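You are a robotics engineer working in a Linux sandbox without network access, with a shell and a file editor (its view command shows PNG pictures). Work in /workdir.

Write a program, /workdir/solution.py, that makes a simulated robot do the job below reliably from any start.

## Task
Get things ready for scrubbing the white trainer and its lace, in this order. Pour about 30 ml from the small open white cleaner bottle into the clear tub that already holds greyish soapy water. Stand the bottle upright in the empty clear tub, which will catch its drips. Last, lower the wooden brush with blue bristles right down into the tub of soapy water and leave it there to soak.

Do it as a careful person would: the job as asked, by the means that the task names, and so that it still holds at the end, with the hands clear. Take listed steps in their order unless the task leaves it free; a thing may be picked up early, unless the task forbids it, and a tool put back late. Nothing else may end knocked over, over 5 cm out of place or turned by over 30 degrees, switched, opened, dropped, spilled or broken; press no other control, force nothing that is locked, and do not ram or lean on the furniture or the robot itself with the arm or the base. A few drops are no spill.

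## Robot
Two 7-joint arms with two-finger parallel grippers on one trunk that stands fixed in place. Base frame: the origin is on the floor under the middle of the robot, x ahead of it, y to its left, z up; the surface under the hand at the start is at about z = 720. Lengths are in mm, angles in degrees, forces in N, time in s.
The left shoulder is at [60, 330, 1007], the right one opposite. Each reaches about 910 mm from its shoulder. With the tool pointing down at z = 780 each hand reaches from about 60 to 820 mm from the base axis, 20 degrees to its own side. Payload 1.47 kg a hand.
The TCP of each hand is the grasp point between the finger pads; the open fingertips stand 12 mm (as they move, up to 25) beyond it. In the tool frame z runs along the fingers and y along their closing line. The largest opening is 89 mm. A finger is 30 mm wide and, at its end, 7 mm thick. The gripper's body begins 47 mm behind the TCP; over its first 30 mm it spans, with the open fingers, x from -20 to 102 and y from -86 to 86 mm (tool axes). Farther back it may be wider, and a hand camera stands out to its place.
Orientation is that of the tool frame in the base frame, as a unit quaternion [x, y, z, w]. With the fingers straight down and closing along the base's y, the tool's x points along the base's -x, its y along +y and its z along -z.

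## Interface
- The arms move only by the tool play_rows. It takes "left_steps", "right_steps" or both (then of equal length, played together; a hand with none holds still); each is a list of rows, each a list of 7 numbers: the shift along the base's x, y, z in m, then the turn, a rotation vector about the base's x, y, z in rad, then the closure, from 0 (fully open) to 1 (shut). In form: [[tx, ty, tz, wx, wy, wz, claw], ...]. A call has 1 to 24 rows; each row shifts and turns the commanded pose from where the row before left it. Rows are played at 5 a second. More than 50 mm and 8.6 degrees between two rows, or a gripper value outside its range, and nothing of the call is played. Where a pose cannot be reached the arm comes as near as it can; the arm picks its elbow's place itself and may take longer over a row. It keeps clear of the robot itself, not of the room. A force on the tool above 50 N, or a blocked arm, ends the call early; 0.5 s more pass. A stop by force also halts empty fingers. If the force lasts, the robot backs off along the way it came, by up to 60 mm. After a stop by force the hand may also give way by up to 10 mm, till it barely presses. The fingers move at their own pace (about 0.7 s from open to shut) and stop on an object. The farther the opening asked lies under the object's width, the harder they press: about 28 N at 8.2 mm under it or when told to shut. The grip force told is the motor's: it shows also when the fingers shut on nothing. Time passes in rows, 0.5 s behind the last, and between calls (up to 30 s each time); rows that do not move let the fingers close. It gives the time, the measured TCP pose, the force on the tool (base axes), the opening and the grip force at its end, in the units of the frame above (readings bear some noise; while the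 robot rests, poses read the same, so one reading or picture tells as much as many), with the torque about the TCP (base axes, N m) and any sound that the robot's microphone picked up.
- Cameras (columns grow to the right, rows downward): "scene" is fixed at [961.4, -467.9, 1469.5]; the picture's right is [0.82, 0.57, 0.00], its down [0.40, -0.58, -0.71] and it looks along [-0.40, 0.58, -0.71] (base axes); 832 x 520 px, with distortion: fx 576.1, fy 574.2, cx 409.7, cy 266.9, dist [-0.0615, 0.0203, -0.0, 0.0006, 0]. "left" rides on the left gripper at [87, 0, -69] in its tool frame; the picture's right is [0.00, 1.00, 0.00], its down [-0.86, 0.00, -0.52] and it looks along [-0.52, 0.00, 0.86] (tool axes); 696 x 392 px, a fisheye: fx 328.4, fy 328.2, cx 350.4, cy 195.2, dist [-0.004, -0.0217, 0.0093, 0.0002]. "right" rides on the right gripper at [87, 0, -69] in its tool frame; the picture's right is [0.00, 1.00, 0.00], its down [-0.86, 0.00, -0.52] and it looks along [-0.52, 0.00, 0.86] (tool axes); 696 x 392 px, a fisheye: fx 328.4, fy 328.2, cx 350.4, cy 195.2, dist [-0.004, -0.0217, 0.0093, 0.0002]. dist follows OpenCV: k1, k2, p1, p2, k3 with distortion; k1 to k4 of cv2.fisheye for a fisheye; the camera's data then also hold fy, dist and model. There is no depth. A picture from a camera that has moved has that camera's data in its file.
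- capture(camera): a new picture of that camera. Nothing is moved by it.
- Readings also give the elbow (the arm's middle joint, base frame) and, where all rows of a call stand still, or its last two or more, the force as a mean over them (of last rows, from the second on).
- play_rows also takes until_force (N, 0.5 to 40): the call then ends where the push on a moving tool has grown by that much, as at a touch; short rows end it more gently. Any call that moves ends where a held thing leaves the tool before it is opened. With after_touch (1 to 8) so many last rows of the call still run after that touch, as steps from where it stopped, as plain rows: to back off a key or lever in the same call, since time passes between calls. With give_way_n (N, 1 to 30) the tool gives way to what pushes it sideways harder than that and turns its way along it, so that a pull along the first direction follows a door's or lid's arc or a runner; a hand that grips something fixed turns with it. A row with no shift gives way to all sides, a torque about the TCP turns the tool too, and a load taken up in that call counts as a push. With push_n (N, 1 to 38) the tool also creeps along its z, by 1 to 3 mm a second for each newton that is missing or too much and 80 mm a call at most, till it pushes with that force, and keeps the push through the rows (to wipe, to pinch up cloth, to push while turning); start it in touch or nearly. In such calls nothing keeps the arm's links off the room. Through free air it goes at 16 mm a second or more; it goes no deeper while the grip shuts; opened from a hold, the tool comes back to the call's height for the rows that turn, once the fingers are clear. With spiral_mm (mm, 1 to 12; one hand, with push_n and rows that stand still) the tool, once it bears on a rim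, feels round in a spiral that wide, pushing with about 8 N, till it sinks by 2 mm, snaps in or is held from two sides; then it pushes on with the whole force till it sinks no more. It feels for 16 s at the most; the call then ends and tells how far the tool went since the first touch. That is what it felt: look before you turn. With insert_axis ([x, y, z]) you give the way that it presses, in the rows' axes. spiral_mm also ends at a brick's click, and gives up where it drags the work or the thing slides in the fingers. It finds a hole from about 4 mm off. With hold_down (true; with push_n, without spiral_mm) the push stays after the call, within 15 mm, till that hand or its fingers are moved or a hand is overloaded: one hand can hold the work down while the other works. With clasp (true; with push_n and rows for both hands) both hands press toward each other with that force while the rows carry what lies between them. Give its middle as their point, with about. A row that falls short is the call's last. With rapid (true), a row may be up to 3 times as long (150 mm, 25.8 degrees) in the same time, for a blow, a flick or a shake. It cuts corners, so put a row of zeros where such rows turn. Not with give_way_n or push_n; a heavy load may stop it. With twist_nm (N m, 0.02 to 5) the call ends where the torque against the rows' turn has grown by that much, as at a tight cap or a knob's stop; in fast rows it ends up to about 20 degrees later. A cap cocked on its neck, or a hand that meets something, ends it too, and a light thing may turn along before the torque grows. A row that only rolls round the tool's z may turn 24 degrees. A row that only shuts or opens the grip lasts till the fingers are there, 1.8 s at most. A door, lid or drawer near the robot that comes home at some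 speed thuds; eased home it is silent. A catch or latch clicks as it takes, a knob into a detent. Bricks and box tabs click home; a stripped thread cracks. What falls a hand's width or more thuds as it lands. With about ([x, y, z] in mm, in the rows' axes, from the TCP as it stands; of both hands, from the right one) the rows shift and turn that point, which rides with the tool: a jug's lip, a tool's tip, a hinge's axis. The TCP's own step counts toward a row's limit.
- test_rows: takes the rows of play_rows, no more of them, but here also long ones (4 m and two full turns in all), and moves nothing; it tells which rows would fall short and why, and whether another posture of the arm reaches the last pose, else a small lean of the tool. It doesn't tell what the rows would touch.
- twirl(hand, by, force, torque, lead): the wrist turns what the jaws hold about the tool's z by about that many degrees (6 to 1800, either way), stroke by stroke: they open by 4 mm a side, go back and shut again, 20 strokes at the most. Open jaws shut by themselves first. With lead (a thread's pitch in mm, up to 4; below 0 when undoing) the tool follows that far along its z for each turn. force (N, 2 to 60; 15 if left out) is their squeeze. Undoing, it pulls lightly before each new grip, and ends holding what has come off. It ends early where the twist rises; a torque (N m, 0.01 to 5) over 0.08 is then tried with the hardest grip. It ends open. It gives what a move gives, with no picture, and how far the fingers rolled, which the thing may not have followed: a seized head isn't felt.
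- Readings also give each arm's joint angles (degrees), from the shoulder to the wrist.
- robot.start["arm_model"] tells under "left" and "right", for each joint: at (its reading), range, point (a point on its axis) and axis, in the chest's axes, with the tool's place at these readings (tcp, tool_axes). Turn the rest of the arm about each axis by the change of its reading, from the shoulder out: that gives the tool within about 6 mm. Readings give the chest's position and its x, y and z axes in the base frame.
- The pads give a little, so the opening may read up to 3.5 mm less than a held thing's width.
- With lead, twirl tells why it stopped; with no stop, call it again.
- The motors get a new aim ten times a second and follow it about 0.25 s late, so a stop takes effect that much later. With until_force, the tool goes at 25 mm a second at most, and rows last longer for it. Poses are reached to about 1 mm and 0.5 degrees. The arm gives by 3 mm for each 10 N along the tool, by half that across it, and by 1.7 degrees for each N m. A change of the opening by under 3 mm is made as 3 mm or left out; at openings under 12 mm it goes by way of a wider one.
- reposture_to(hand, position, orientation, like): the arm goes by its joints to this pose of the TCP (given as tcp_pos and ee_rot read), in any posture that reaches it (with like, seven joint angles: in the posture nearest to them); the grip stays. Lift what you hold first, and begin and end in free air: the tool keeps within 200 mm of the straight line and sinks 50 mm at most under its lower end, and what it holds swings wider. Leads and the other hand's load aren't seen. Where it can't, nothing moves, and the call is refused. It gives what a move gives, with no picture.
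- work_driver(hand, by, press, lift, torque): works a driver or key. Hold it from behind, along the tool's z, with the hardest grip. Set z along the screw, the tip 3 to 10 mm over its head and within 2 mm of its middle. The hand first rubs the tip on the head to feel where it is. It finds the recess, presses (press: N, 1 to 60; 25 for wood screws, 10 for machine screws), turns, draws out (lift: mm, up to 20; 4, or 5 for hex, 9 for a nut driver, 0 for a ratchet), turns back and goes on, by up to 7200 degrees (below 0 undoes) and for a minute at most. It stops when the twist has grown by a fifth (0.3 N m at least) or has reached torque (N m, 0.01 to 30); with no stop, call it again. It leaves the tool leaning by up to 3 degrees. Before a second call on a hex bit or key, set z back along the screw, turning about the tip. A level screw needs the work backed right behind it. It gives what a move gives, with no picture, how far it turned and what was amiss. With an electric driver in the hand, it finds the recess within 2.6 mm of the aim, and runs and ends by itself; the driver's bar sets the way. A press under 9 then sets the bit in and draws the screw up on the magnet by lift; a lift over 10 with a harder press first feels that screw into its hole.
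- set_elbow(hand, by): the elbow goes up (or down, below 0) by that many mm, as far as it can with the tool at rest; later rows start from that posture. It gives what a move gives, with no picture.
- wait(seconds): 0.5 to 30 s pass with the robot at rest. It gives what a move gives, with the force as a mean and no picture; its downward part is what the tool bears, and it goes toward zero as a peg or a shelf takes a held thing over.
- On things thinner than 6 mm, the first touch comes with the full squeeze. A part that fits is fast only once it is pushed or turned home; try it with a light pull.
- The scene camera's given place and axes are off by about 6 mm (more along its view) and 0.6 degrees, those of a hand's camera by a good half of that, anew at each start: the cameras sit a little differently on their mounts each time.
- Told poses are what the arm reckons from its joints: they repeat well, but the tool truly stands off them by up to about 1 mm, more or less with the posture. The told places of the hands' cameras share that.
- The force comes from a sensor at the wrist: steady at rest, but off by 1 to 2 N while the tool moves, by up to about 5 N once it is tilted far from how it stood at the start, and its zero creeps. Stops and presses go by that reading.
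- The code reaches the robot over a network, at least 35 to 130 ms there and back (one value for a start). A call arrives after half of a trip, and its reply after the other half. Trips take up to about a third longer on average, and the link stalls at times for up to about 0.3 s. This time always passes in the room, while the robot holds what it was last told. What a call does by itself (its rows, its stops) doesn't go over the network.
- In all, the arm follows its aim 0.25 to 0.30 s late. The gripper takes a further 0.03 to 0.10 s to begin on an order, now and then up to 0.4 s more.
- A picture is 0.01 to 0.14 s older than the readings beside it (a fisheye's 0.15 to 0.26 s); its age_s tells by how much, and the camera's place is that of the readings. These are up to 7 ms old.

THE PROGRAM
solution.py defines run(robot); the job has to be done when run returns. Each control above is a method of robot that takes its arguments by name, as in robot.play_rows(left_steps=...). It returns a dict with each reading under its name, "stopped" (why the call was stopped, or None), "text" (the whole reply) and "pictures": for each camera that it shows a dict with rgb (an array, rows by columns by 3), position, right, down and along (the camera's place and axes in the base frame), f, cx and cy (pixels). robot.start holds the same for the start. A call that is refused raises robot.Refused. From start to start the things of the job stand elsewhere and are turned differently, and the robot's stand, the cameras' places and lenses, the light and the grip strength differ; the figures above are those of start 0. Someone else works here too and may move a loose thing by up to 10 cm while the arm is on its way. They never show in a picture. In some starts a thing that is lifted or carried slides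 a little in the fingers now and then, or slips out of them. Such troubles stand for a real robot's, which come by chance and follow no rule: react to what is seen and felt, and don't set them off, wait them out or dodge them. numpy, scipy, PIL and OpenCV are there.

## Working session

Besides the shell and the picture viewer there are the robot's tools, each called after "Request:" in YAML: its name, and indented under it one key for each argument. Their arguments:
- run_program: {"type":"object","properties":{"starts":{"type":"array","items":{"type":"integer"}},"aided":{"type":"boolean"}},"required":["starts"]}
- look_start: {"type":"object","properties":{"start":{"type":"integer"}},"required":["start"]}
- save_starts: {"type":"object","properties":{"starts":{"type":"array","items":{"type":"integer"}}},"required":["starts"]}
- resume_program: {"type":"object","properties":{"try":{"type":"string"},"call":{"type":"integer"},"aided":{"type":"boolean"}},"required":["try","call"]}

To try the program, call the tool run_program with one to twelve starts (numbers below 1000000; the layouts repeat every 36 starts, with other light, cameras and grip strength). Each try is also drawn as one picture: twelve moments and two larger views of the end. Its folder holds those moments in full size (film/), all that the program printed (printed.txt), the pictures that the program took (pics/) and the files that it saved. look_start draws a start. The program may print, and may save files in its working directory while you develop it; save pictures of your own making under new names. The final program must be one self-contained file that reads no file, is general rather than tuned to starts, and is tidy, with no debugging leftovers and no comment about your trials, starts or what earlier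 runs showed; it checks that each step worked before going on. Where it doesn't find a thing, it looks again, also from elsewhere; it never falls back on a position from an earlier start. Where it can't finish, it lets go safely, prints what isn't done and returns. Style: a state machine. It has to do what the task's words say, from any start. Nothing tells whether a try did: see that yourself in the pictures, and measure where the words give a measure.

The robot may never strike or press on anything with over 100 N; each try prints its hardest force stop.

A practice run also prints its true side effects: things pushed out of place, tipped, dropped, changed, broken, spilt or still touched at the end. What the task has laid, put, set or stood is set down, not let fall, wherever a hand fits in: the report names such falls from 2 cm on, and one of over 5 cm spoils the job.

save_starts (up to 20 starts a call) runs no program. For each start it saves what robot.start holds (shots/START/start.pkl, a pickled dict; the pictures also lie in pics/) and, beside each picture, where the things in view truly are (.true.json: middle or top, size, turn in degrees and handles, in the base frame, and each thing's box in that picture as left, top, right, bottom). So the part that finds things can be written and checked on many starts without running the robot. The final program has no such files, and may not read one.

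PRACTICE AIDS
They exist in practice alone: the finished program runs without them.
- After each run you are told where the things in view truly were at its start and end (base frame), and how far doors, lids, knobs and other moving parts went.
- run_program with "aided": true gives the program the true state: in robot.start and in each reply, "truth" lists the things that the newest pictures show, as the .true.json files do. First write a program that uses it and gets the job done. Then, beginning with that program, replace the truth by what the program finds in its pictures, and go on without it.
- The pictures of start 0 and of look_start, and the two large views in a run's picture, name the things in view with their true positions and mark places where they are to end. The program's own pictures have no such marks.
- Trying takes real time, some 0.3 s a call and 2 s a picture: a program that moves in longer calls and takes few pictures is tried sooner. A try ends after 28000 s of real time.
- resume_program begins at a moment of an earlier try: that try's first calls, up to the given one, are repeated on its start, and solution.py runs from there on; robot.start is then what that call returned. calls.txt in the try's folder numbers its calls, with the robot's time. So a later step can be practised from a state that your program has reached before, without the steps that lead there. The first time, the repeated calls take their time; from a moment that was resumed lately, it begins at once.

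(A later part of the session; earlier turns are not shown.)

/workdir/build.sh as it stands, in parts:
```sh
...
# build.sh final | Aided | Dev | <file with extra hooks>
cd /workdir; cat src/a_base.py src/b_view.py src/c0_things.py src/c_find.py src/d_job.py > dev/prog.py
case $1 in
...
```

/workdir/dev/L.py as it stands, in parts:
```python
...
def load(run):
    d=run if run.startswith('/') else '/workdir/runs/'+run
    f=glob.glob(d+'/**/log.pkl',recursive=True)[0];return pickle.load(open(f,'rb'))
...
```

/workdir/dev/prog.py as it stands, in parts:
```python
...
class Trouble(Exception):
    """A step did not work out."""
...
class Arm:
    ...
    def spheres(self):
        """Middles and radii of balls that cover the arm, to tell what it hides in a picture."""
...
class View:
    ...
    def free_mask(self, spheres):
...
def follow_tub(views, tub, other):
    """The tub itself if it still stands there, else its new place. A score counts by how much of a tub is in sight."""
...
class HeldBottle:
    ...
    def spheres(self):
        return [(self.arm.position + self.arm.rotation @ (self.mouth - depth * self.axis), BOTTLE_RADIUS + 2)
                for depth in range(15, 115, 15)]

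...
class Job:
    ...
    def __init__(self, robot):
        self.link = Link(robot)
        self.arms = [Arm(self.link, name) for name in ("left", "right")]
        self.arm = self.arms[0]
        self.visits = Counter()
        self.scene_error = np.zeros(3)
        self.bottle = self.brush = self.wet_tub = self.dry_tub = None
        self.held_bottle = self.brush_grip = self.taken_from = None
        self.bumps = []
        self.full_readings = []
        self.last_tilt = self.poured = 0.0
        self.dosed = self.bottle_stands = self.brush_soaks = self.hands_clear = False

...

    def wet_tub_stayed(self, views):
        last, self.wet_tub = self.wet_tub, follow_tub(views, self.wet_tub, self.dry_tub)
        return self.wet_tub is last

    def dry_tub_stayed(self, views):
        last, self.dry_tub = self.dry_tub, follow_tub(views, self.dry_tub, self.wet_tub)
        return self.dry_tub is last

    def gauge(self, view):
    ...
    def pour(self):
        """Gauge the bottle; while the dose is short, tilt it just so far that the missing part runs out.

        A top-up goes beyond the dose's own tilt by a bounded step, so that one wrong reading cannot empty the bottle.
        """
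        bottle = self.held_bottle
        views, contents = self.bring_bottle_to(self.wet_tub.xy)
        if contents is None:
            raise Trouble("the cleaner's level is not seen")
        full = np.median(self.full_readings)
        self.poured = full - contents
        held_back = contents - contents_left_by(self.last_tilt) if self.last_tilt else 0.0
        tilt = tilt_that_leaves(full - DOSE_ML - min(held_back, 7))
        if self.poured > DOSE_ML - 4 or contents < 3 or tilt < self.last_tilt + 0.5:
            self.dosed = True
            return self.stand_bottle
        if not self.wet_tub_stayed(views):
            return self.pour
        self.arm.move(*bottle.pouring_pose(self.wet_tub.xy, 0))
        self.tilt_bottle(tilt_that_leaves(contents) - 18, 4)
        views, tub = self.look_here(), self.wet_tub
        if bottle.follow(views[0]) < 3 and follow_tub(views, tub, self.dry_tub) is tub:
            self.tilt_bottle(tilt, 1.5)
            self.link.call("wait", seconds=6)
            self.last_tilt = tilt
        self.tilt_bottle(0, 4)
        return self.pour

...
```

```bash
cd /workdir && cat src/c0_things.py src/c_find.py; ls runs/025_start1028/pics | head -60
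```

```text
# ---------------------------------------------------------------- things on the bench

CELL = 2
YAWS = np.arange(0, 180, 4)
BENCH = Area((710, -40), (290, 440), slack=10)
SHIFT_RANGE = 112

# A rounded rectangle: its height, half size and corner radius.
Outline = namedtuple("Outline", "z half corner")
TUB_LINES = (Outline(TUB_RIM, (83, 58), 22), Outline(TUB_FLOOR, (68.5, 43.5), 11))
TUB_MARGIN = 100
BRUSH_MARGIN = 64


def template_distances(half, corner, yaw, margin):
    """For the cells of a template, how far they lie outside a turned rounded rectangle."""
    cells = Area((0, 0), margin).grid(0, CELL)
    return outline_distance(Place(np.zeros(2), yaw), np.subtract(half, corner), cells) - corner


def match(field, template):
    """How well a template fits a field, for each yaw and each cell."""
    return np.array([cv2.matchTemplate(np.float32(field), template(yaw), cv2.TM_CCORR) for yaw in YAWS])


def pooled(area, scores):
    """The sum of several views' scores, each widened by as much as the view may be off."""
    width = 2 * area.slack // CELL + 1
    return sum(0.25 * score + 0.75 * ndimage.maximum_filter(score, (1, width, width)) for score in scores)


def nearest_yaw(yaw):
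    return np.abs(fold(YAWS - yaw)).argmin()


def highest_peak(scores, area):
    """The place at the middle of the highest peak of scores by yaw and cell, and its height."""
    cells = area.grid(0, CELL)[..., :2]
    top = scores.max()
    summit = cells[np.unravel_index(scores.argmax(), scores.shape)[1:]]
    near = np.linalg.norm(cells - summit, axis=-1) < 12
    weights = np.maximum(scores[:, near] - top + 0.1 * abs(top) + 1e-6, 1e-12)
    yaw = np.angle(weights.sum(axis=1) @ np.exp(2j * np.radians(YAWS[:len(scores)])), deg=True) / 2
    return Place(np.average(cells[near], axis=0, weights=weights.sum(axis=0)), yaw), top


def against_bench(colour, weight):
    """Log colours less the bench's own."""
    return colour - (np.median(colour[weight > 0], axis=0) if weight.any() else 0)


def line_field(view, area, z):
    """Thin light lines at a height, as vectors that turn by twice the lines' direction."""
    colour, weight = view.top_view(area, z, 1, TUB_MARGIN)
    light = cv2.GaussianBlur(colour.mean(axis=2), (0, 0), 1.3)
    xx, xy, yy = (cv2.Sobel(light, -1, order, 2 - order) / 4 for order in (0, 1, 2))
    colour = cv2.blur(against_bench(colour, weight), (5, 5))
    plain = cv2.erode(np.uint8((colour.min(axis=2) > -0.5) & (np.ptp(colour, axis=2) < 0.25)), np.ones((9, 9)))
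    field = np.dstack([yy - xx, -2 * xy]) * ((xx + yy < 0) * (weight > 0) * plain)[..., None]
    field = cv2.GaussianBlur(field, (0, 0), 2.2)
    return (field * (weight / (np.linalg.norm(field, axis=2) + 0.0006))[..., None])[::CELL, ::CELL]


@functools.cache
def tub_template(yaw):
    layers = []
    for line in TUB_LINES:
        distances = template_distances(line.half, line.corner, yaw, TUB_MARGIN)
        normal = np.arctan2(*np.gradient(distances)[::-1])
        strength = np.exp(-(distances / 1.5) ** 2 / 2)
        layers += [part(2 * normal) * strength / strength.sum() for part in (np.cos, np.sin)]
    return np.float32(np.dstack(layers))


def tub_scores(views, area):
    """A clear tub shows as two light lines, one round its rim and one round its floor."""
    fields = (np.dstack([line_field(view, area, line.z) for line in TUB_LINES]) for view in views)
    return pooled(area, (match(field, tub_template) for field in fields))


def apart_from(tub, area):
    """The cells of an area where another tub's middle can lie."""
    return outline_distance(tub, TUB_HALF, area.grid(0, CELL)) > TUB_HALF[1] - 12


def wetness(views, tub):
    """Soapy water is greyer than the bench and darkens it round the tub's floor; this tells by how much."""
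    area = Area(tub.xy, 110)
    distances = outline_distance(tub, WATER_HALF, area.grid(0, CELL))
    total = count = 0
    for view in views:
        colour, weight = view.top_view(area, WATER_LEVEL, CELL, 0)
        bands = [(weight > 0) & (low < distances) & (distances < high) for low, high in ((-50, -4), (3, 11), (22, 36))]
        if min(band.sum() for band in bands) > 200:
            inside, shade, bench = (np.median(colour[band], axis=0) for band in bands)
            share = weight[bands[0]].sum()
            total += share * (np.mean(bench - shade) + 3 * (inside - bench) @ (-1, 0, 1))
            count += share
    return total / max(count, 1)


def tub_in_sight(views, tub):
    """How much of a tub's lines the views can show, 1 for each line in each clear near view."""
    area = Area(tub.xy, TUB_MARGIN)
    return sum(np.average(view.top_view(area, line.z, CELL, 0)[1],
                          weights=abs(template_distances(line.half, line.corner, tub.yaw, TUB_MARGIN)) < 2)
               for view in views for line in TUB_LINES)


@functools.cache
def brush_template(yaw):
    inside = 1 / (1 + np.exp(template_distances(BRUSH_HALF, 6, yaw, BRUSH_MARGIN) / 3))
    return np.float32(inside / inside.sum())


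def brush_scores(views, area):
    """The brush shows as a dark block with tufts of blue, bordered by wood."""
    field = 0
    for view in views:
        colour, weight = view.top_view(area, TABLE + 26, CELL, BRUSH_MARGIN)
        red, green, blue = np.moveaxis(against_bench(colour, weight), -1, 0)
        tufts = (blue - red > 0.3) & (blue - green > 0.25) & (red < -0.7) & (red < green + 0.2)
        bristles = (cv2.blur(np.float32(tufts), (7, 7)) > 0.06) & (green < -0.6) & (red < green + 0.6)
        colour, _ = view.top_view(area, TABLE + 12, CELL, BRUSH_MARGIN)
        red, green, blue = np.moveaxis(against_bench(colour, weight), -1, 0)
        wood = (green - blue > 0.12) & (red - green > 0.1) & (red - green < 0.6)
        field = field + weight ** 2 * (np.maximum(1.4 * bristles, 0.9 * wood) - 0.4)
    return match(field, brush_template)


def bottle_scores(views, area):
    """The standing bottle shows as a dark grey disc in a light ring, at the height of its mouth."""
    margin, scores = 16, []
    for view in views:
        colour, weight = view.top_view(area, TABLE + BOTTLE_HEIGHT + 1, 1, margin)
        colour = cv2.GaussianBlur(against_bench(colour, weight), (0, 0), 0.7)
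        light, tint = colour.mean(axis=2), np.ptp(colour, axis=2)

        def at(image, radius, angle):
            row, column = np.rint(margin + radius * heading(angle)[:2]).astype(int)
            return image[row:row + len(image) - 2 * margin:CELL, column:column + image.shape[1] - 2 * margin:CELL]

        votes = []
        for angle in range(0, 360, 20):
            inner, outer = at(light, 8.5, angle), np.maximum(at(light, 11.5, angle), at(light, 13, angle))
            vote = np.minimum.reduce([(outer - inner - 0.1) / 0.25, (outer + 0.4) / 0.25,
                                      (0.55 - at(tint, 6, angle)) / 0.1])
            votes.append(np.clip(vote, -1, 1) * (at(weight, 8.5, angle) > 0))
        scores.append(np.maximum(np.mean(votes, axis=0), 0)[None] ** 3 * np.sqrt(at(weight, 0, 0)))
    return pooled(area, scores)


def find_bottle(views, area):
    place, score = highest_peak(bottle_scores(views, area), area)
    if score < 0.25:
        raise Trouble("the bottle is not seen standing")
    return place.xy


def find_brush(views, area):
    place, score = highest_peak(brush_scores(views, area), area)
    if score < 0.2:
        raise Trouble("the brush is not seen")
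    return place


def find_tubs(views):
    scores, tubs = tub_scores(views, BENCH), []
    for _ in range(4):
        tub, score = highest_peak(scores, BENCH)
        if score > max(1.0, 0.36 * tub_in_sight(views, tub)):
            tubs.append(tub)
        if len(tubs) == 2:
            return tubs
        scores = scores * apart_from(tub, BENCH)
    raise Trouble("the two tubs are not both seen")


def wet_then_dry(views, tubs):
    """The two tubs, the one with the soapy water first."""
    first, second = (wetness(views, tub) for tub in tubs)
    if max(first, second) < 0.08 or abs(first - second) < 0.04:
        raise Trouble("the soapy tub is not told from the empty one")
    return tubs if first > second else tubs[::-1]


def follow_tub(views, tub, other):
    """The tub itself if it still stands there, else its new place. A score counts by how much of a tub is in sight."""
    area = Area(tub.xy, SHIFT_RANGE)
    within_range = np.linalg.norm(area.grid(0, CELL)[..., :2] - tub.xy, axis=-1) < SHIFT_RANGE
    scores = tub_scores(views, area) * apart_from(other, area) * within_range
    place, score = highest_peak(scores, area)
    old_score = scores[nearest_yaw(tub.yaw), SHIFT_RANGE // CELL, SHIFT_RANGE // CELL]
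    fit, old_fit = score / (tub_in_sight(views, place) + 0.2), (old_score + 0.1) / (tub_in_sight(views, tub) + 0.2)
    if old_score < 0.78 * score and fit > max(0.38, old_fit):
        return place
    if old_fit < 0.33:
        raise Trouble("the tub is not seen")
    return tub


def camera_error(view, tubs):
    """How far from their known places a far camera shows the tubs."""
    scores = sum(tub_scores([view], Area(tub.xy, 28))[[nearest_yaw(tub.yaw)]] for tub in tubs)
    offset, score = highest_peak(scores, Area((0, 0), 28))
    return at_height(offset.xy, 0) * (score > 0.4)


# ---------------------------------------------------------------- the held bottle

def polish(score, start, scale):
    """The nearby maximum of a score."""
    simplex = start + np.eye(len(start) + 1, len(start)) * scale
    fit = optimize.minimize(lambda x: -score(x), start, method="Nelder-Mead",
                            options={"initial_simplex": simplex, "xatol": 0.03, "fatol": 1e-3})
    return fit.x, -fit.fun


def find_mouth(view, guess, axis):
    """Middle of a near bottle's mouth, from the bright rim round its dark inside; None if that is not seen."""
    light = np.log(cv2.GaussianBlur(view.rgb.mean(axis=2), (0, 0), 0.7) + 10)
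    rings = np.array([ring(np.zeros(3), axis, MOUTH_RADIUS + offset) for offset in (0, -1.2, 1.2)])

    def contrast(middles):
        rim, inner, outer = np.moveaxis(view.sample(light, middles[..., None, None, :] + rings), -2, 0)
        shown = np.minimum(inner, outer) > 2
        return (shown * (np.tanh(3 * (rim - inner)) + np.tanh(6 * np.minimum(rim - outer, rim - inner)))).mean(axis=-1)

    across = unit(np.cross(axis, np.cross(view.axes[0], axis)))
    steps = np.array(list(itertools.product(np.arange(-7, 7.1, 0.7), np.arange(-18, 18.1, 0.7), range(-42, 10, 3))))
    middles = guess + steps @ np.array([across, np.cross(axis, across), axis])
    scores = np.concatenate([contrast(part) for part in np.array_split(middles, 8)])
    middle, score = polish(contrast, middles[scores.argmax()], 0.5)
    return middle if score > 0.6 else None


def look_into_bottle(view, mouth, axis, hinge, play):
    """Ml of cleaner in the nearly upright bottle (None if no level shows), and the bottle's true axis.

    Two rings show through the mouth: where the teal cleaner meets the wall, and the edge of the dark bottom, which
    refraction lifts by a quarter of the depth. They tell the level unless it is shallow or seen from straight above.
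    The axis may be off by up to play degrees about the hinge.
    """
    colour = np.log(cv2.GaussianBlur(view.rgb, (0, 0), 0.8) + 10)
    features = np.dstack([colour.mean(axis=2), colour[..., 1] - colour[..., 0]])
    spokes = ring(np.zeros(3), axis, 1.0, 60)

    def edge(lift, levels, pivot, lean):
        """How much darker and greener it is just inside a ring than outside, where the neck shows it."""
        rotation = turn(hinge, pivot) @ turn(np.cross(axis, hinge), lean)
        now_axis, outward = rotation @ axis, spokes @ rotation.T
        depths = np.reshape(levels, (-1, 1, 1)) * now_axis[2] - INNER_RADIUS * outward[:, 2:]
        rise = depths / now_axis[2] * now_axis if lift == 1 else lift * depths * UP
        points = mouth - INNER_HEIGHT * now_axis + INNER_RADIUS * outward + rise
        outer, inner = points + 0.7 * outward, points - 0.7 * outward
        shown = 1.0
        for depth in (0, NECK_LENGTH):
            middle, rays = mouth - depth * now_axis, outer - view.origin
            crossing = view.origin + rays * ((middle - view.origin) @ now_axis / (rays @ now_axis))[..., None]
            shown = shown * np.clip(NECK_RADIUS - 0.1 - np.linalg.norm(crossing - middle, axis=-1), 0, 0.5) * 2
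        step = view.sample(features, inner) - view.sample(features, outer)
        return -shown * step[..., 0], shown * step[..., 1]

    def agreement(levels, pivot, lean):
        darker, greener = edge(1, levels, pivot, lean)
        surface = np.tanh(greener / 0.07) + 0.5 * np.tanh(darker / 0.2)
        darker, greener = edge(0.25, levels, pivot, lean)
        floor = np.tanh(darker / 0.25) - 0.5 * np.tanh(np.maximum(greener, 0) / 0.07)
        return (surface + floor).sum(axis=1) - 2 * (pivot / play) ** 2 - lean ** 2

    levels, pivots = np.arange(1.0, 80.0), np.arange(-play, play + 0.1, 0.25)
    scores = np.array([agreement(levels, pivot, 0) for pivot in pivots])
    row, column = np.unravel_index(scores.argmax(), scores.shape)
    (level, pivot, lean), score = polish(lambda x: agreement(*x)[0], np.array([levels[column], pivots[row], 0]),
                                         (1.0, 0.2, 0.3))
    if score < 8:
        raise Trouble("the inside of the bottle is not made out")
    _, greener = edge(1, level, pivot, lean)
    teal = greener.any() and np.median(greener[greener != 0]) > 0.026
    true_axis = turn(hinge, pivot) @ axis
    seen_aslant = np.linalg.norm(np.cross(view.origin - mouth, true_axis)) > 8.5
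    return np.pi * INNER_RADIUS ** 2 * level / 1000 if teal and seen_aslant and level > 10 else None, true_axis
000_left.json
000_left.png
000_right.json
000_right.png
000_scene.json
000_scene.png
005_left.json
005_left.png
006_right.json
006_right.png
007_scene.json
007_scene.png
011_left.json
011_left.png
012_right.json
012_right.png
017_left.json
017_left.png
018_right.json
018_right.png
024_right.json
024_right.png
025_scene.json
025_scene.png
028_right.json
028_right.png
029_scene.json
029_scene.png
034_right.json
034_right.png
035_scene.json
035_scene.png
038_right.json
038_right.png
042_right.json
042_right.png
046_right.json
046_right.png
047_scene.json
047_scene.png
052_right.json
052_right.png
053_scene.json
053_scene.png
062_right.json
062_right.png
063_scene.json
063_scene.png
066_right.json
066_right.png
067_scene.json
067_scene.png
070_right.json
070_right.png
071_scene.json
071_scene.png
086_left.json
086_left.png
087_right.json
087_right.png
```

```bash
cd /workdir && cat src/b_view.py; cat dev/L.py; sed -n 55,90p runs/025_start1028/calls.txt | cut -c1-160; python -c "
from PIL import Image
r='runs/025_start1028/pics/'
ims=[Image.open(r+n+'.png').resize((696,392 if 'scene' not in n else 435)) for n in ['062_right','066_right','070_right','071_scene']]
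W=Image.new('RGB',(1392,830))
for i,im in enumerate(ims): W.paste(im,((i%2)*696,(i//2)*392))
W.save('view/a.png')"
```

```text
# ---------------------------------------------------------------- pictures

class View:
    """A picture with its camera's geometry and the part of it that the robot does not hide."""

    def __init__(self, picture, hidden_by=(), error=0):
        self.rgb = np.asarray(picture["rgb"], np.float32)
        self.origin = np.array(picture["position"], float) - error
        self.axes = np.array([picture["right"], picture["down"], picture["along"]], float)
        self.focal = np.array([picture["f"], picture.get("fy", picture["f"])])
        self.centre = np.array([picture["cx"], picture["cy"]])
        self.distortion = np.array(picture.get("dist", np.zeros(5)), float)
        self.fisheye = picture.get("model") == "fisheye"
        self.free = self.free_mask(hidden_by)

    def project(self, points):
        """Pixel columns and rows of points; those behind the camera fall far outside the picture."""
        x, y, z = np.moveaxis((np.asarray(points, float) - self.origin) @ self.axes.T, -1, 0)
        k = self.distortion
        ahead = z > 0.3 * np.hypot(x, y)
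        z = np.where(ahead, z, 1.0)
        if self.fisheye:
            radius = np.hypot(x, y) + 1e-9
            angle = np.arctan2(radius, z)
            gain = angle * np.polyval([k[3], k[2], k[1], k[0], 1], angle ** 2) / radius
            u, v = x * gain, y * gain
        else:
            x, y = x / z, y / z
            square = x * x + y * y
            gain = np.polyval([k[4], k[1], k[0], 1], square)
            u = x * gain + 2 * k[2] * x * y + k[3] * (square + 2 * x * x)
            v = y * gain + 2 * k[3] * x * y + k[2] * (square + 2 * y * y)
        return np.where(ahead[..., None], np.stack([u, v], axis=-1) * self.focal + self.centre, -1e4)

    def free_mask(self, spheres):
        free = np.ones(self.rgb.shape[:2], np.uint8)
        if self.fisheye:
            rows, columns = np.indices(free.shape)
            free[np.hypot(columns - self.centre[0], rows - self.centre[1]) > 1.04 * self.focal[0]] = 0
        for middle, radius in spheres:
            distance = np.linalg.norm(middle - self.origin)
            column, row = self.project(middle)
            if distance > 2.5 * radius and max(abs(column), abs(row)) < 3000:
                cv2.circle(free, (int(column), int(row)), int(self.focal[0] * radius / distance) + 2, 0, -1)
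        return free.astype(np.float32)

    def sample(self, image, points):
        """Values of an image of this view at points in space, 0 outside it."""
        pixels = self.project(points).astype(np.float32)
        grid = pixels.reshape(-1, pixels.shape[-2], 2)
        return cv2.remap(image, grid, None, cv2.INTER_LINEAR).reshape(pixels.shape[:-1] + image.shape[2:])

    def top_view(self, area, z, cell, margin):
        """Log colours on a level grid over an area, and how well each point of it is seen, from 0 to 1."""
        points = area.grid(z, cell, margin)
        rays = self.origin - points
        pixels_per_mm = self.focal[0] * rays[..., 2] / (rays ** 2).sum(axis=-1)
        seen = self.sample(np.dstack([self.rgb, self.free]), points)
        free = cv2.erode((seen[..., 3] > 0.99).astype(np.float32), np.ones((5, 5)))
        return np.log(seen[..., :3] + 10), (free * np.clip(pixels_per_mm, 0, 1)).astype(np.float32)


class Area(namedtuple("Area", "xy half slack", defaults=[4])):
    """A part of the bench to search: its middle, its half size along x and y, and how far a view of it may be off."""

    def grid(self, z, cell, margin=0):
        x, y = (middle + np.arange(-half - margin, half + margin + cell / 2, cell)
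                for middle, half in zip(self.xy, np.broadcast_to(self.half, 2)))
        return np.stack(np.meshgrid(x, y, [z], indexing="ij"), axis=-1)[:, :, 0]
import sys;sys.path.insert(0,'/workdir/dev')
from prog import *
import pickle,glob,os
from lib import label,grid,BOT,WET,DRY,BRU
def tp(t,o=0): return Place(np.array(t['centre'][:2]),t['yaw']+o)
def load(run):
    d=run if run.startswith('/') else '/workdir/runs/'+run
    f=glob.glob(d+'/**/log.pkl',recursive=True)[0];return pickle.load(open(f,'rb'))
def rgb(e): return cv2.imdecode(e['png'],1)[...,::-1]
def mk(e):
    im=rgb(e);v=View(dict(e['pic'],rgb=im),(),e.get('err',0) if e['cam']=='scene' else 0);v.free=np.unpackbits(e['free'])[:im.shape[0]*im.shape[1]].reshape(im.shape[:2]).astype(np.float32);return v
def pose(e,h=None):
    h=h or e['arm'];return np.array(e['read'][h+'_tcp_pos']),Rotation.from_quat(e['read'][h+'_ee_rot']).as_matrix()
def tilt(e): return np.degrees(np.arccos((pose(e)[1]@e['held'][1])[2]))
def masked(e):
    v=mk(e);im=v.rgb.copy();im[v.free==0]*=(1,.6,.6);return im.astype(np.uint8)
def crop(e,k=2.5,gain=1.3):
    v=mk(e);p,R=pose(e);u=v.project(p+R@e['held'][0])
    c=cv2.getRectSubPix(v.rgb,(110,110),tuple(u));c=cv2.resize(c,None,fx=k,fy=k,interpolation=cv2.INTER_CUBIC)
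    return label(np.clip(c*gain,0,255).astype(np.uint8),f'{tilt(e):.1f}')
def tilt(e): return np.degrees(np.arccos(np.clip((pose(e)[1]@e['held'][1])[2],-1,1)))
def crop(e,k=2.5,gain=1.2):
    v=mk(e);c=cv2.resize(v.rgb[220:350,280:410],None,fx=k,fy=k,interpolation=cv2.INTER_CUBIC)
    return label(np.clip(c*gain,0,255).astype(np.uint8),f'{tilt(e):.1f}/{e["truth"][BOT]["tilt"]}')

def to_base(place, local, z):
    xy = place.xy + np.asarray(local, float) @ turn(UP, place.yaw)[:2, :2].T
    return np.concatenate([xy, np.broadcast_to(z, xy.shape[:-1])[..., None]], axis=-1)



import json
def pic(run,name):
    d=f'/workdir/runs/{run}/pics/{name}';j=json.load(open(d+'.json'));j['rgb']=cv2.imread(d+'.png')[...,::-1];v=View(j)
    if v.fisheye:
        z=v.axes[2]*0.86+v.axes[1]*-0.52;x=-0.52*v.axes[2]-0.86*v.axes[1];R=Rotation.from_matrix(np.column_stack([x,v.axes[0],z])).as_matrix();p=v.origin-R@(87,0,-69)
        o=gripper_outline(70);v.free=v.free_mask([(q,9.) for q in p+np.vstack([o,o*(0,1,1)])@R.T])
    return v
55 98.9 s wait
56 99.0 s capture
57 99.1 s capture
58 101.9 s play_rows
59 103.0 s wait
60 103.1 s capture
61 103.2 s capture
62 105.6 s play_rows
63 107.3 s play_rows
64 112.8 s play_rows
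65 114.6 s play_rows
66 117.1 s play_rows
67 119.1 s play_rows
68 121.8 s play_rows
69 123.0 s play_rows
70 123.8 s play_rows
71 126.1 s reposture_to
72 127.2 s wait
73 127.3 s capture
74 127.4 s capture
75 127.5 s capture
76 130.0 s reposture_to
77 131.5 s reposture_to
78 132.6 s wait
79 132.7 s capture
80 132.8 s capture
81 135.2 s reposture_to
82 136.8 s reposture_to
83 137.9 s wait
84 137.9 s capture
85 138.1 s capture
86 156.5 s reposture_to
87 158.5 s play_rows
88 160.0 s reposture_to
89 161.0 s wait
90 161.1 s capture
```

View /workdir/view/a.png

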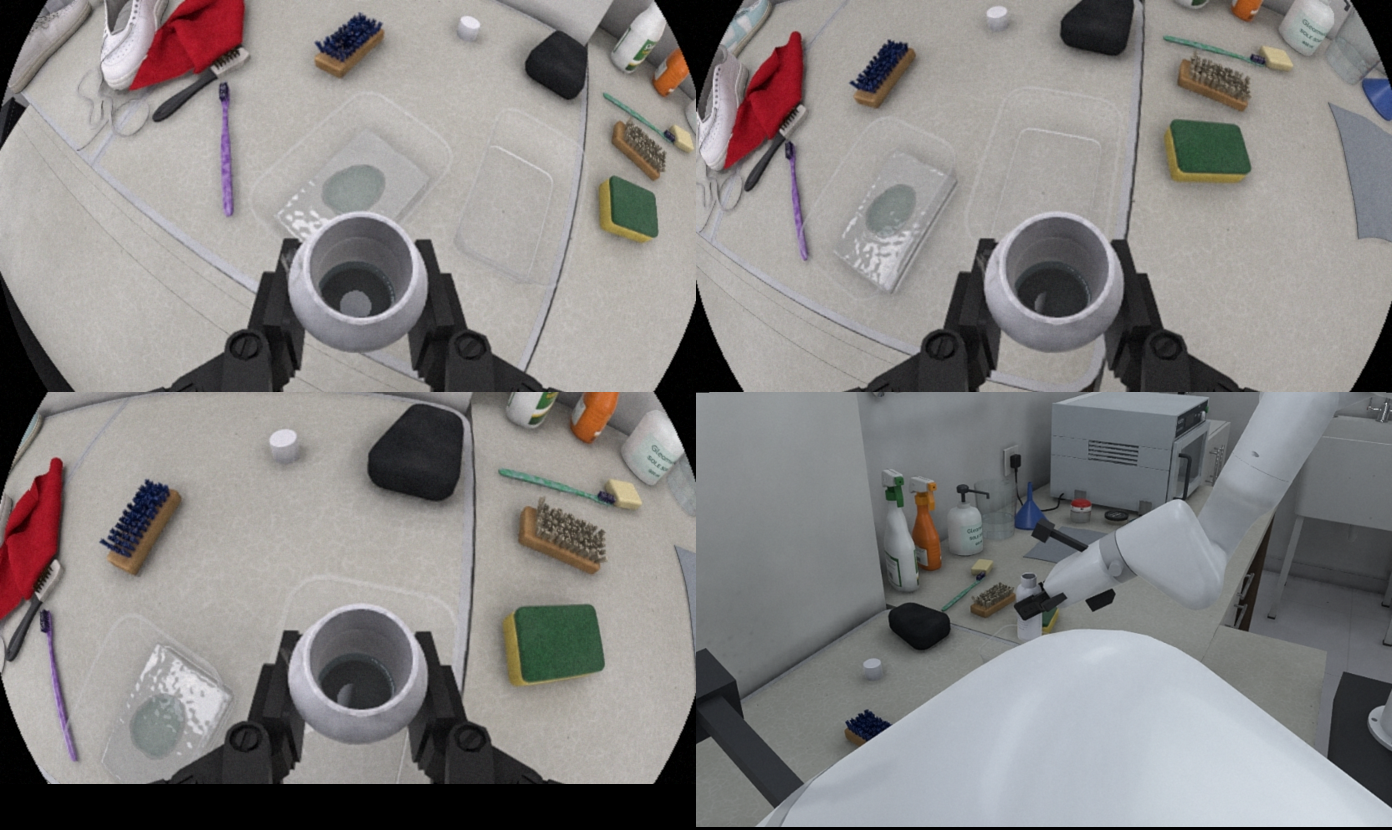

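```bash
cd /workdir && cat src/a_base.py; python - <<'E'
import pickle,glob,numpy as np
for s in range(36):
    f=glob.glob(f'shots/{s}/start.pkl')
    if f:
        d=pickle.load(open(f[0],'rb'));p=d['pictures']['scene'];print(s,np.round(p['position']),np.round(p['along'],2),round(p['f']),end=' | ' if s%2==0 else '\n')
E
```

```text
"""Pour 30 ml of cleaner into the soapy tub, stand the bottle in the empty tub, put the brush in to soak.

Lengths are in mm and angles in degrees, in the robot's base frame.
"""
import functools
import itertools
from collections import Counter, namedtuple

import cv2
import numpy as np
from scipy import ndimage, optimize
from scipy.spatial.transform import Rotation

UP = np.array([0.0, 0.0, 1.0])
TABLE = 720.0

BOTTLE_HEIGHT = 114.0
BOTTLE_RADIUS = 20.0
MOUTH_RADIUS = 11.4
NECK_RADIUS = 10.8
NECK_LENGTH = 16.0
INNER_RADIUS = 18.8
INNER_HEIGHT = 112.0
BOTTLE_GRIP_HEIGHT = 72.0
BRUSH_HALF = np.array([52.0, 22.0])
BRUSH_HEIGHT = 34.0
TUB_HALF = np.array([81.0, 56.0])
TUB_FLOOR = TABLE + 4
TUB_RIM = TABLE + 62
WATER_HALF = np.array([67.0, 42.0])
WATER_LEVEL = TABLE + 16

DOSE_ML = 30.0
FULL_OPENING = 89.0
WRIST_REACH = 642.0
NEAREST_REACH = 470.0

# A thing on the table: its middle (x, y) and the heading of its long side.
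Place = namedtuple("Place", "xy yaw")


class Trouble(Exception):
    """A step did not work out."""


# ---------------------------------------------------------------- geometry

def unit(vector):
    return np.asarray(vector, float) / np.linalg.norm(vector)


def at_height(xy, z):
    return np.array([xy[0], xy[1], z], float)


def heading(yaw):
    return np.array([np.cos(np.radians(yaw)), np.sin(np.radians(yaw)), 0.0])


def bearing(vector):
    return np.degrees(np.arctan2(vector[1], vector[0]))


def turn(axis, angle):
    return Rotation.from_rotvec(np.radians(angle) * unit(axis)).as_matrix()


def fold(angle):
    """The angle between two lines, within -90 to 90."""
    return (angle + 90) % 180 - 90


def facing(yaw, pitch):
    """Tool orientation: fingers toward yaw, dipping by pitch, the camera on top."""
    z = np.cos(np.radians(pitch)) * heading(yaw) - np.sin(np.radians(pitch)) * UP
    y = heading(yaw - 90)
    return np.column_stack([np.cross(y, z), y, z])


def to_local(place, points):
    """Coordinates of points along and across a placed thing."""
    return (np.asarray(points)[..., :2] - place.xy) @ turn(UP, place.yaw)[:2, :2]


def outline_distance(place, half, points):
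    """How far points lie outside (above 0) or inside a placed rectangle."""
    over = np.abs(to_local(place, points)) - half
    return np.linalg.norm(np.maximum(over, 0), axis=-1) + np.minimum(over.max(axis=-1), 0)


def tub_clearance(tub, points):
    """Least distance of points from a tub's walls."""
    return np.hypot(outline_distance(tub, TUB_HALF - 2, points), np.maximum(points[:, 2] - TUB_RIM, 0)).min()


def ring(centre, axis, radius, count=48):
    first = unit(np.cross(axis, [0.3, 0.5, 0.1]))
    angles = np.linspace(0, 2 * np.pi, count, endpoint=False)[:, None]
    return centre + radius * (np.cos(angles) * first + np.sin(angles) * np.cross(axis, first))


def fingertip_reach(opening):
    return 24 - 12 * max(0.0, (opening - 44) / 45) ** 2


@functools.cache
def gripper_outline(opening):
    """Points on the gripper's edges, in the tool frame."""
    half, tip = opening / 2, fingertip_reach(opening)
    finger = [(15, half, tip), (15, half + 7, tip), (15, half + 13, tip - 35), (15, half + 32, tip - 61),
              (15, 58 + 0.32 * opening, -52)]
    body = [(25, 0, -47), (25, 50, -47), (37, 50, -77), (37, 0, -77)]
    edges = [np.linspace(a, b, 6) for part in (finger, body) for a, b in zip(part, part[1:])]
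    points = [np.vstack(edges) * (sx, sy, 1) for sx in (-1, 1) for sy in (-1, 1)]
    plug = list(itertools.product([-57], (-14, 14), (-80, -98, -115)))
    camera = list(itertools.product([104], (-22, 22), (-60, -98)))
    return np.vstack(points + [plug, camera])


# ---------------------------------------------------------------- arms

class Link:
    """The robot and its latest readings."""

    def __init__(self, robot):
        self.robot = robot
        self.readings = robot.start

    def call(self, control, **arguments):
        try:
            self.readings = getattr(self.robot, control)(**arguments)
        except self.robot.Refused as refusal:
            raise Trouble(f"{control} was refused: {refusal}") from refusal
        return self.readings["stopped"]


class Arm:
    """One arm: its kinematics and its moves."""

    ELBOW_UP = np.array([0.0, 30.0, 0.0, 90.0, 0.0, -10.0, 0.0])

    def __init__(self, link, name):
        self.link, self.name = link, name
        self.side = 1 if name == "left" else -1
        self.closure = 1 - self.opening / FULL_OPENING
        self.held_width = None
        start = link.robot.start
        model, chest, axes = start["arm_model"][name], start["chest position"], np.array(start["chest axes"])
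        self.model_angles = np.array(model["at"])
        self.ranges = np.array(model["range"])
        self.joint_points = np.array(model["point"]) @ axes + chest
        self.joint_axes = np.array([unit(axis) for axis in np.array(model["axis"]) @ axes])
        self.model_position = np.array(model["tcp"]) @ axes + chest
        self.model_rotation = Rotation.from_matrix((np.array(model["tool_axes"]) @ axes).T).as_matrix()
        self.shoulder = self.joint_points[1]

    def reading(self, key):
        return np.array(self.link.readings[f"{self.name}_{key}"], float)

    @property
    def position(self):
        return self.reading("tcp_pos")

    @property
    def rotation(self):
        return Rotation.from_quat(self.reading("ee_rot")).as_matrix()

    @property
    def opening(self):
        return float(self.reading("grip_width"))

    def yaw_to(self, xy):
        return bearing(xy[:2] - self.shoulder[:2])

    def distance_to(self, xy):
        return np.linalg.norm(xy[:2] - self.shoulder[:2])

    def reaches(self, position, rotation):
        """Whether the wrist of this pose lies within the stretched arm's length."""
        flange = position - 247 * rotation[:, 2] - self.shoulder
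        along = flange @ rotation[:, 2]
        return np.hypot(along, np.linalg.norm(flange - along * rotation[:, 2]) - 76) <= WRIST_REACH

    def within_reach(self, position, rotation):
        """The position, drawn in toward the shoulder as far as is needed to reach it."""
        inward = -3 * heading(self.yaw_to(position))
        candidates = (position + count * inward for count in range(100))
        return next((nearer for nearer in candidates if self.reaches(nearer, rotation)), position)

    def forward(self, angles):
        """Tool position and rotation, and each joint's point and axis, at these joint angles."""
        turns = Rotation.from_rotvec(self.joint_axes * np.radians(angles - self.model_angles)[:, None]).as_matrix()
        rotation, shift, points, axes = np.eye(3), np.zeros(3), [], []
        for point, axis, joint_turn in zip(self.joint_points, self.joint_axes, turns):
            points.append(rotation @ point + shift)
            axes.append(rotation @ axis)
            shift = shift + rotation @ (point - joint_turn @ point)
            rotation = rotation @ joint_turn
        return rotation @ self.model_position + shift, rotation @ self.model_rotation, np.array(points), np.array(axes)

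    def posture_for(self, position, rotation):
        """Joint angles for a pose, with the elbow up and the arm heading straight for it."""
        angles = self.ELBOW_UP.copy()
        angles[0] = self.yaw_to(position - 200 * rotation[:, 2])
        for _ in range(100):
            now_position, now_rotation, points, axes = self.forward(angles)
            error = np.r_[position - now_position, 200 * Rotation.from_matrix(rotation @ now_rotation.T).as_rotvec()]
            if np.linalg.norm(error) < 0.2:
                break
            jacobian = np.vstack([np.cross(axes, now_position - points).T, 200 * axes.T])
            damping = (25 + 2 * np.linalg.norm(error)) * np.eye(6)
            step = jacobian.T @ np.linalg.solve(jacobian @ jacobian.T + damping, error)
            step *= min(1.0, 0.3 / np.abs(step).max())
            angles = np.clip(angles + np.degrees(step), self.ranges[:, 0] + 3, self.ranges[:, 1] - 3)
        return angles

    def swing_to(self, position, rotation):
        """Go to a pose high over the table by the joints, into a posture that is good to work from."""
        stopped = self.link.call("reposture_to", hand=self.name, position=np.asarray(position, float).tolist(),
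                                 orientation=Rotation.from_matrix(rotation).as_quat().tolist(),
                                 like=self.posture_for(position, rotation).tolist())
        if stopped:
            raise Trouble(f"the {self.name} arm was stopped: {stopped}")

    def play(self, poses, step=45.0, touch=None):
        """Go through poses, by step mm a row at most.

        With touch (N), stop where the hand meets something, and tell whether it did.
        """
        poses = [(self.position, self.rotation)] + list(poses)
        rows = []
        for (last_position, last_rotation), (position, rotation) in zip(poses, poses[1:]):
            shift = position - last_position
            spin = Rotation.from_matrix(rotation @ last_rotation.T).as_rotvec()
            count = int(np.ceil(max(1, np.linalg.norm(shift) / step, np.degrees(np.linalg.norm(spin)) / 7)))
            rows += [[*(np.r_[shift / 1000, spin] / count).tolist(), float(np.clip(self.closure, 0, 1))]] * count
        options = {"until_force": touch} if touch else {}
        for first in range(0, len(rows), 24):
            stopped = self.link.call("play_rows", **{f"{self.name}_steps": rows[first:first + 24]}, **options)
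            if self.held_width and self.opening < self.held_width - 9:
                raise Trouble("the held thing has slipped")
            if stopped and touch and "as was asked" in stopped:
                return True
            if stopped:
                raise Trouble(f"the {self.name} arm was stopped: {stopped}")
        return False

    def move(self, position, rotation=None, step=35.0, touch=None):
        return self.play([(position, self.rotation if rotation is None else rotation)], step, touch)

    def confirm(self, position, rotation, slack=6.0):
        """Make sure that the hand stands where it was sent."""
        twist = np.degrees(Rotation.from_matrix(rotation @ self.rotation.T).magnitude())
        if np.linalg.norm(position - self.position) > slack or twist > 5:
            raise Trouble(f"the {self.name} hand fell short of its aim")

    def rise_to(self, height, step=25.0):
        if self.position[2] < height - 1:
            self.move(self.within_reach(at_height(self.position, height), self.rotation), step=step)

    def lower_onto(self, position, rotation, leeway):
        """Go down to a pose and a little beyond till the load rests; tell whether it does within leeway above it."""
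        touched = (self.move(position + 14 * UP, rotation, step=4, touch=3)
                   or self.move(position - 12 * UP, rotation, step=2, touch=2.5))
        return touched and self.position[2] < position[2] + leeway

    def open_to(self, opening):
        self.held_width = None
        self.closure = 1 - opening / FULL_OPENING
        self.play([(self.position, self.rotation)] * 6)

    def shut_on(self, least, most):
        """Shut the fingers and make sure that they hold something of the right width."""
        self.open_to(0.0)
        if not least <= self.opening <= most:
            raise Trouble(f"the fingers shut to {self.opening:.0f} mm")
        self.held_width = self.opening

    def spheres(self):
        """Middles and radii of balls that cover the arm, to tell what it hides in a picture."""
        position, rotation, points, _ = self.forward(self.reading("joint angles"))
        flange = position - 247 * rotation[:, 2]
        chain = [at_height(self.shoulder, TABLE), self.shoulder, points[3], points[5], flange,
                 position - 100 * rotation[:, 2]]
        links = np.vstack([np.linspace(a, b, 9) for a, b in zip(chain, chain[1:])])
        outline = gripper_outline(self.opening)
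        gripper = self.position + np.vstack([outline, outline * (0, 1, 1)]) @ self.rotation.T
        return [(point, 65.0) for point in links], [(point, 7.0) for point in gripper]
0 [ 961. -468. 1470.] [-0.4   0.58 -0.71] 576 | 1 [ 949. -376. 1582.] [-0.38  0.46 -0.8 ] 529
2 [ 658. -522. 1553.] [-0.06  0.62 -0.78] 573 | 3 [ 846.  534. 1460.] [-0.31 -0.67 -0.68] 583
4 [ 363. -451. 1490.] [ 0.24  0.66 -0.72] 639 | 5 [ 894.  316. 1577.] [-0.39 -0.41 -0.83] 496
6 [ 985. -440. 1442.] [-0.47  0.56 -0.68] 548 | 7 [1042. -270. 1625.] [-0.53  0.42 -0.74] 487
8 [ 988. -408. 1451.] [-0.44  0.54 -0.72] 546 | 9 [ 694.  730. 1378.] [-0.06 -0.83 -0.56] 602
10 [ 951. -598. 1322.] [-0.42  0.73 -0.54] 559 | 11 [ 996. -379. 1595.] [-0.45  0.47 -0.76] 533
12 [ 762. -453. 1562.] [-0.15  0.53 -0.83] 542 | 13 [ 991. -893. 1578.] [-0.34  0.74 -0.58] 664
14 [ 368.  614. 1377.] [ 0.32 -0.76 -0.56] 664 | 15 [ 880. -502. 1420.] [-0.3   0.71 -0.63] 614
16 [ 976. -524. 1420.] [-0.41  0.64 -0.65] 554 | 17 [ 957. -366. 1470.] [-0.49  0.44 -0.75] 538
18 [ 486.  892. 1587.] [ 0.13 -0.81 -0.58] 664 | 19 [ 846.  623. 1383.] [-0.29 -0.74 -0.61] 551
20 [ 579. -634. 1463.] [-0.01  0.7  -0.72] 664 | 21 [ 723. -459. 1537.] [-0.2   0.54 -0.82] 584
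22 [1062. -319. 1499.] [-0.55  0.39 -0.73] 563 | 23 [1005. -497. 1406.] [-0.45  0.61 -0.65] 546
24 [ 615. -639. 1302.] [-0.07  0.85 -0.51] 629 | 25 [ 755. -583. 1581.] [-0.13  0.65 -0.75] 540
26 [ 975. -635. 1438.] [-0.4   0.66 -0.63] 526 | 27 [ 909.  541. 1366.] [-0.44 -0.66 -0.61] 512
28 [1002. -506. 1385.] [-0.5   0.63 -0.59] 548 | 29 [ 630. -600. 1486.] [-0.1   0.68 -0.73] 566
30 [ 958. -484. 1371.] [-0.5   0.62 -0.61] 583 | 31 [ 619. -694. 1333.] [-0.09  0.83 -0.56] 604
32 [ 837. -858. 1372.] [-0.22  0.78 -0.58] 646 | 33 [ 938. -440. 1522.] [-0.37  0.49 -0.79] 529
34 [ 854.  509. 1478.] [-0.34 -0.61 -0.72] 586 | 35 [ 722.  667. 1392.] [-0.15 -0.77 -0.62] 546
```

```bash
cd /workdir && ls runs/025_start1028; cat dev/hooks.py | head -80; python - <<'E'
import json,glob,numpy as np
for d in sorted(glob.glob('runs/02[145]_start*')):
    j=json.load(open(d+'/pics/000_scene.json'));print(d[-4:],np.round(j['position']).astype(int),end='  ')
print(j.keys())
E
```

```text
calls.txt
film
film.png
pics
printed.txt
solution.py


# ======== development hooks (not part of the final program)
import pickle, sys, traceback
BOT,WET,DRY,BRU='white cleaner bottle','right plastic tub','left plastic tub','blue scrubbing brush'
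class Spy:
    def __init__(s,robot):
        s.r=robot;s.start=robot.start;s.Refused=robot.Refused;s.truth={};s.log=[];s.moves=[];s.last=robot.start;s.note(robot.start)
    def note(s,r):
        for t in r.get('truth') or []: s.truth[t['name']]=t
    def __getattr__(s,n):
        def f(**k):
            r=getattr(s.r,n)(**k);s.note(r)
            if n!='capture':
                s.last=r;s.moves.append((n,[x.name for x in traceback.extract_stack()[-6:-2]],{a:b for a,b in r.items() if a not in('pictures','truth','arm_model')}))
            return r
        return f
def tplace(t,off=0): return Place(np.array(t['centre'][:2]),t['yaw']+off)
class Dev(Job):
    def view(s,camera):
        spy=s.link.robot
        spheres=s.held_bottle.spheres() if s.held_bottle else []
        for arm in s.arms:
            l,g=arm.spheres();spheres+=g if arm.name==camera else l+g
        pic=spy.capture(camera=camera)['pictures'][camera];v=View(pic,spheres,s.scene_error if camera=='scene' else 0)
        hb=s.held_bottle
        spy.log.append(dict(cam=camera,stack=[x.name for x in traceback.extract_stack()[-6:-1]],pic={a:b for a,b in pic.items() if a!='rgb'},
            png=cv2.imencode('.png',np.ascontiguousarray(pic['rgb'][...,::-1]),[16,1])[1],free=np.packbits(v.free>0),truth=dict(spy.truth),call=len(spy.moves)+len(spy.log)+1,
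            read={a:b for a,b in spy.last.items() if a not in('pictures','truth','arm_model','text')},arm=s.arm.name,err=s.scene_error,
            held=hb and (hb.mouth.copy(),hb.axis.copy()),belief=(s.bottle,s.brush and tuple(s.brush),s.wet_tub and tuple(s.wet_tub),s.dry_tub and tuple(s.dry_tub))))
        return v
    def bring_bottle_to(s,xy):
        t,c=Job.bring_bottle_to(s,xy);s.doses.append((s.last_tilt and round(float(s.last_tilt),1),round(float(c),1)));return t,c
def run(robot):
    spy=Spy(robot);j=JOB(spy);j.doses=[]
    try: j.run()
    finally:
        print([round(float(x),1) for x in j.full_readings],j.doses)
        pickle.dump((spy.log,spy.moves,j.doses),open('log.pkl','wb'))
1000 [ 708  577 1491]  1001 [ 636  417 1593]  1002 [ 362  600 1406]  1003 [ 337  540 1451]  1004 [1022 -520 1557]  1005 [ 594  495 1559]  1006 [ 995 -436 1489]  1007 [ 632  497 1577]  1008 [1085 -422 1414]  1009 [ 993 -399 1537]  1010 [ 852 -578 1395]  1011 [ 857 -644 1427]  1012 [1051 -193 1502]  1013 [ 936  498 1411]  1014 [ 620 -468 1563]  1015 [ 880 -424 1517]  1016 [ 904 -590 1318]  1017 [ 594 -725 1353]  1018 [ 857  600 1432]  1019 [ 980 -379 1564]  1020 [ 924  620 1310]  1021 [ 870  427 1539]  1022 [ 781 -800 1707]  1040 [ 1044 -1021  1640]  1023 [ 964 -501 1406]  1024 [ 914  540 1418]  1025 [ 650 -538 1466]  1026 [ 870 -430 1584]  1027 [ 905 -572 1376]  1028 [ 267  497 1315]  1029 [ 649  559 1410]  1030 [ 988 -372 1519]  1031 [ 462 -629 1395]  1032 [1020 -437 1364]  1033 [ 926 -508 1518]  1034 [ 949 -604 1451]  dict_keys(['position', 'right', 'down', 'along', 'f', 'cx', 'cy', 'fy', 'dist', 'model', 'age_s'])
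```

```bash
cd /workdir && cp solution.py dev/solution_v3.py && python - <<'E'
p='src/b_view.py';s=open(p).read()
a=s.index('    def free_mask');b=s.index('    def sample')
s=s[:a]+'''    def free_mask(self, spheres):
        """1 for the pixels that show the room, 0 for those at the lens's edge or behind one of the spheres."""
        height, width = self.rgb.shape[:2]
        pixels = np.dstack(np.meshgrid(np.linspace(1, width - 2, width // 3), np.linspace(1, height - 2, height // 3)))
        distorted = ((pixels - self.centre) / self.focal).reshape(-1, 1, 2)
        straight = (cv2.fisheye if self.fisheye else cv2).undistortPoints(distorted, np.eye(3), self.distortion)
        rays = cv2.convertPointsToHomogeneous(straight)[:, 0] @ self.axes
        rays /= np.linalg.norm(rays, axis=1, keepdims=True)
        free = rays @ self.axes[2] > 0.5
        for middle, radius in spheres:
            offset = middle - self.origin
            free &= rays @ offset < np.sqrt(max(offset @ offset - radius ** 2, 0))
        return cv2.resize(np.float32(free).reshape(pixels.shape[:2]), (width, height))

'''+s[b:]
open(p,'w').write(s)

p='src/c0_things.py';s=open(p).read()
s=s.replace('''def follow_tub(views, tub, other):
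    """The tub itself if it still stands there, else its new place. A score counts by how much of a tub is in sight."""
''','''def follow_tub(views, tub, other, least_fit):
    """The tub itself if it still stands there, else its new place, or None if it is not seen.

    A place's fit is its score, counted by how much of a tub would be in sight there.
    """
''')
s=s.replace('''    if old_fit < 0.33:
        raise Trouble("the tub is not seen")
    return tub
''','''    return tub if old_fit > least_fit else None
''')
open(p,'w').write(s)

p='src/d_job.py';s=open(p).read()
s=s.replace('''    def wet_tub_stayed(self, views):
        last, self.wet_tub = self.wet_tub, follow_tub(views, self.wet_tub, self.dry_tub)
        return self.wet_tub is last

    def dry_tub_stayed(self, views):
        last, self.dry_tub = self.dry_tub, follow_tub(views, self.dry_tub, self.wet_tub)
        return self.dry_tub is last
''','''    def locate_tub(self, views, tub, other):
        """Follow a tub. Each loss leads to a new survey, after which a fainter sight of it will do."""
        place = follow_tub(views, tub, other, max(0.33 - 0.08 * self.tub_losses, 0.1))
        if place is None:
            self.tub_losses += 1
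            raise Trouble("the tub is not seen")
        return place

    def wet_tub_stayed(self, views):
        last, self.wet_tub = self.wet_tub, self.locate_tub(views, self.wet_tub, self.dry_tub)
        return self.wet_tub is last

    def dry_tub_stayed(self, views):
        last, self.dry_tub = self.dry_tub, self.locate_tub(views, self.dry_tub, self.wet_tub)
        return self.dry_tub is last
''')
s=s.replace("and follow_tub(views, tub, self.dry_tub) is tub:","and self.locate_tub(views, tub, self.dry_tub) is tub:")
s=s.replace("        self.bumps = []\n","        self.tub_losses = 0\n        self.bumps = []\n")
open(p,'w').write(s)
E
cat build.sh; ./build.sh Dev; grep -n "follow_tub" src/*.py dev/*.py | grep -v prog.py | grep -v solution_v3; find runs -name log.pkl | sed 's/_start/ /' | awk '{print $1}' | sort | uniq -c
```

```text
#!/bin/sh
# build.sh final | Aided | Dev | <file with extra hooks>
cd /workdir; cat src/a_base.py src/b_view.py src/c0_things.py src/c_find.py src/d_job.py > dev/prog.py
case $1 in
 final) cp dev/prog.py solution.py;;
 Aided|Dev) cat dev/prog.py dev/hooks.py > solution.py; echo "JOB=$1" >> solution.py;;
 *) cat dev/prog.py dev/hooks.py $1 > solution.py;;
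esac
python -c "import ast;ast.parse(open('/workdir/solution.py').read())"
src/c0_things.py:189:def follow_tub(views, tub, other, least_fit):
src/d_job.py:240:        place = follow_tub(views, tub, other, max(0.33 - 0.08 * self.tub_losses, 0.1))
dev/x2.py:1:follow_tub=lambda views,tub,other: tub
dev/x5.py:1:real_follow=follow_tub
dev/x5.py:4:        global follow_tub
dev/x5.py:7:            follow_tub=lambda views,tub,other: tub
      2 runs/010
      1 runs/011
      4 runs/012
      4 runs/013
      4 runs/014
     12 runs/015
      6 runs/016
      3 runs/017
      7 runs/018
      8 runs/019
      8 runs/020
      1 runs/022
      6 runs/023
```

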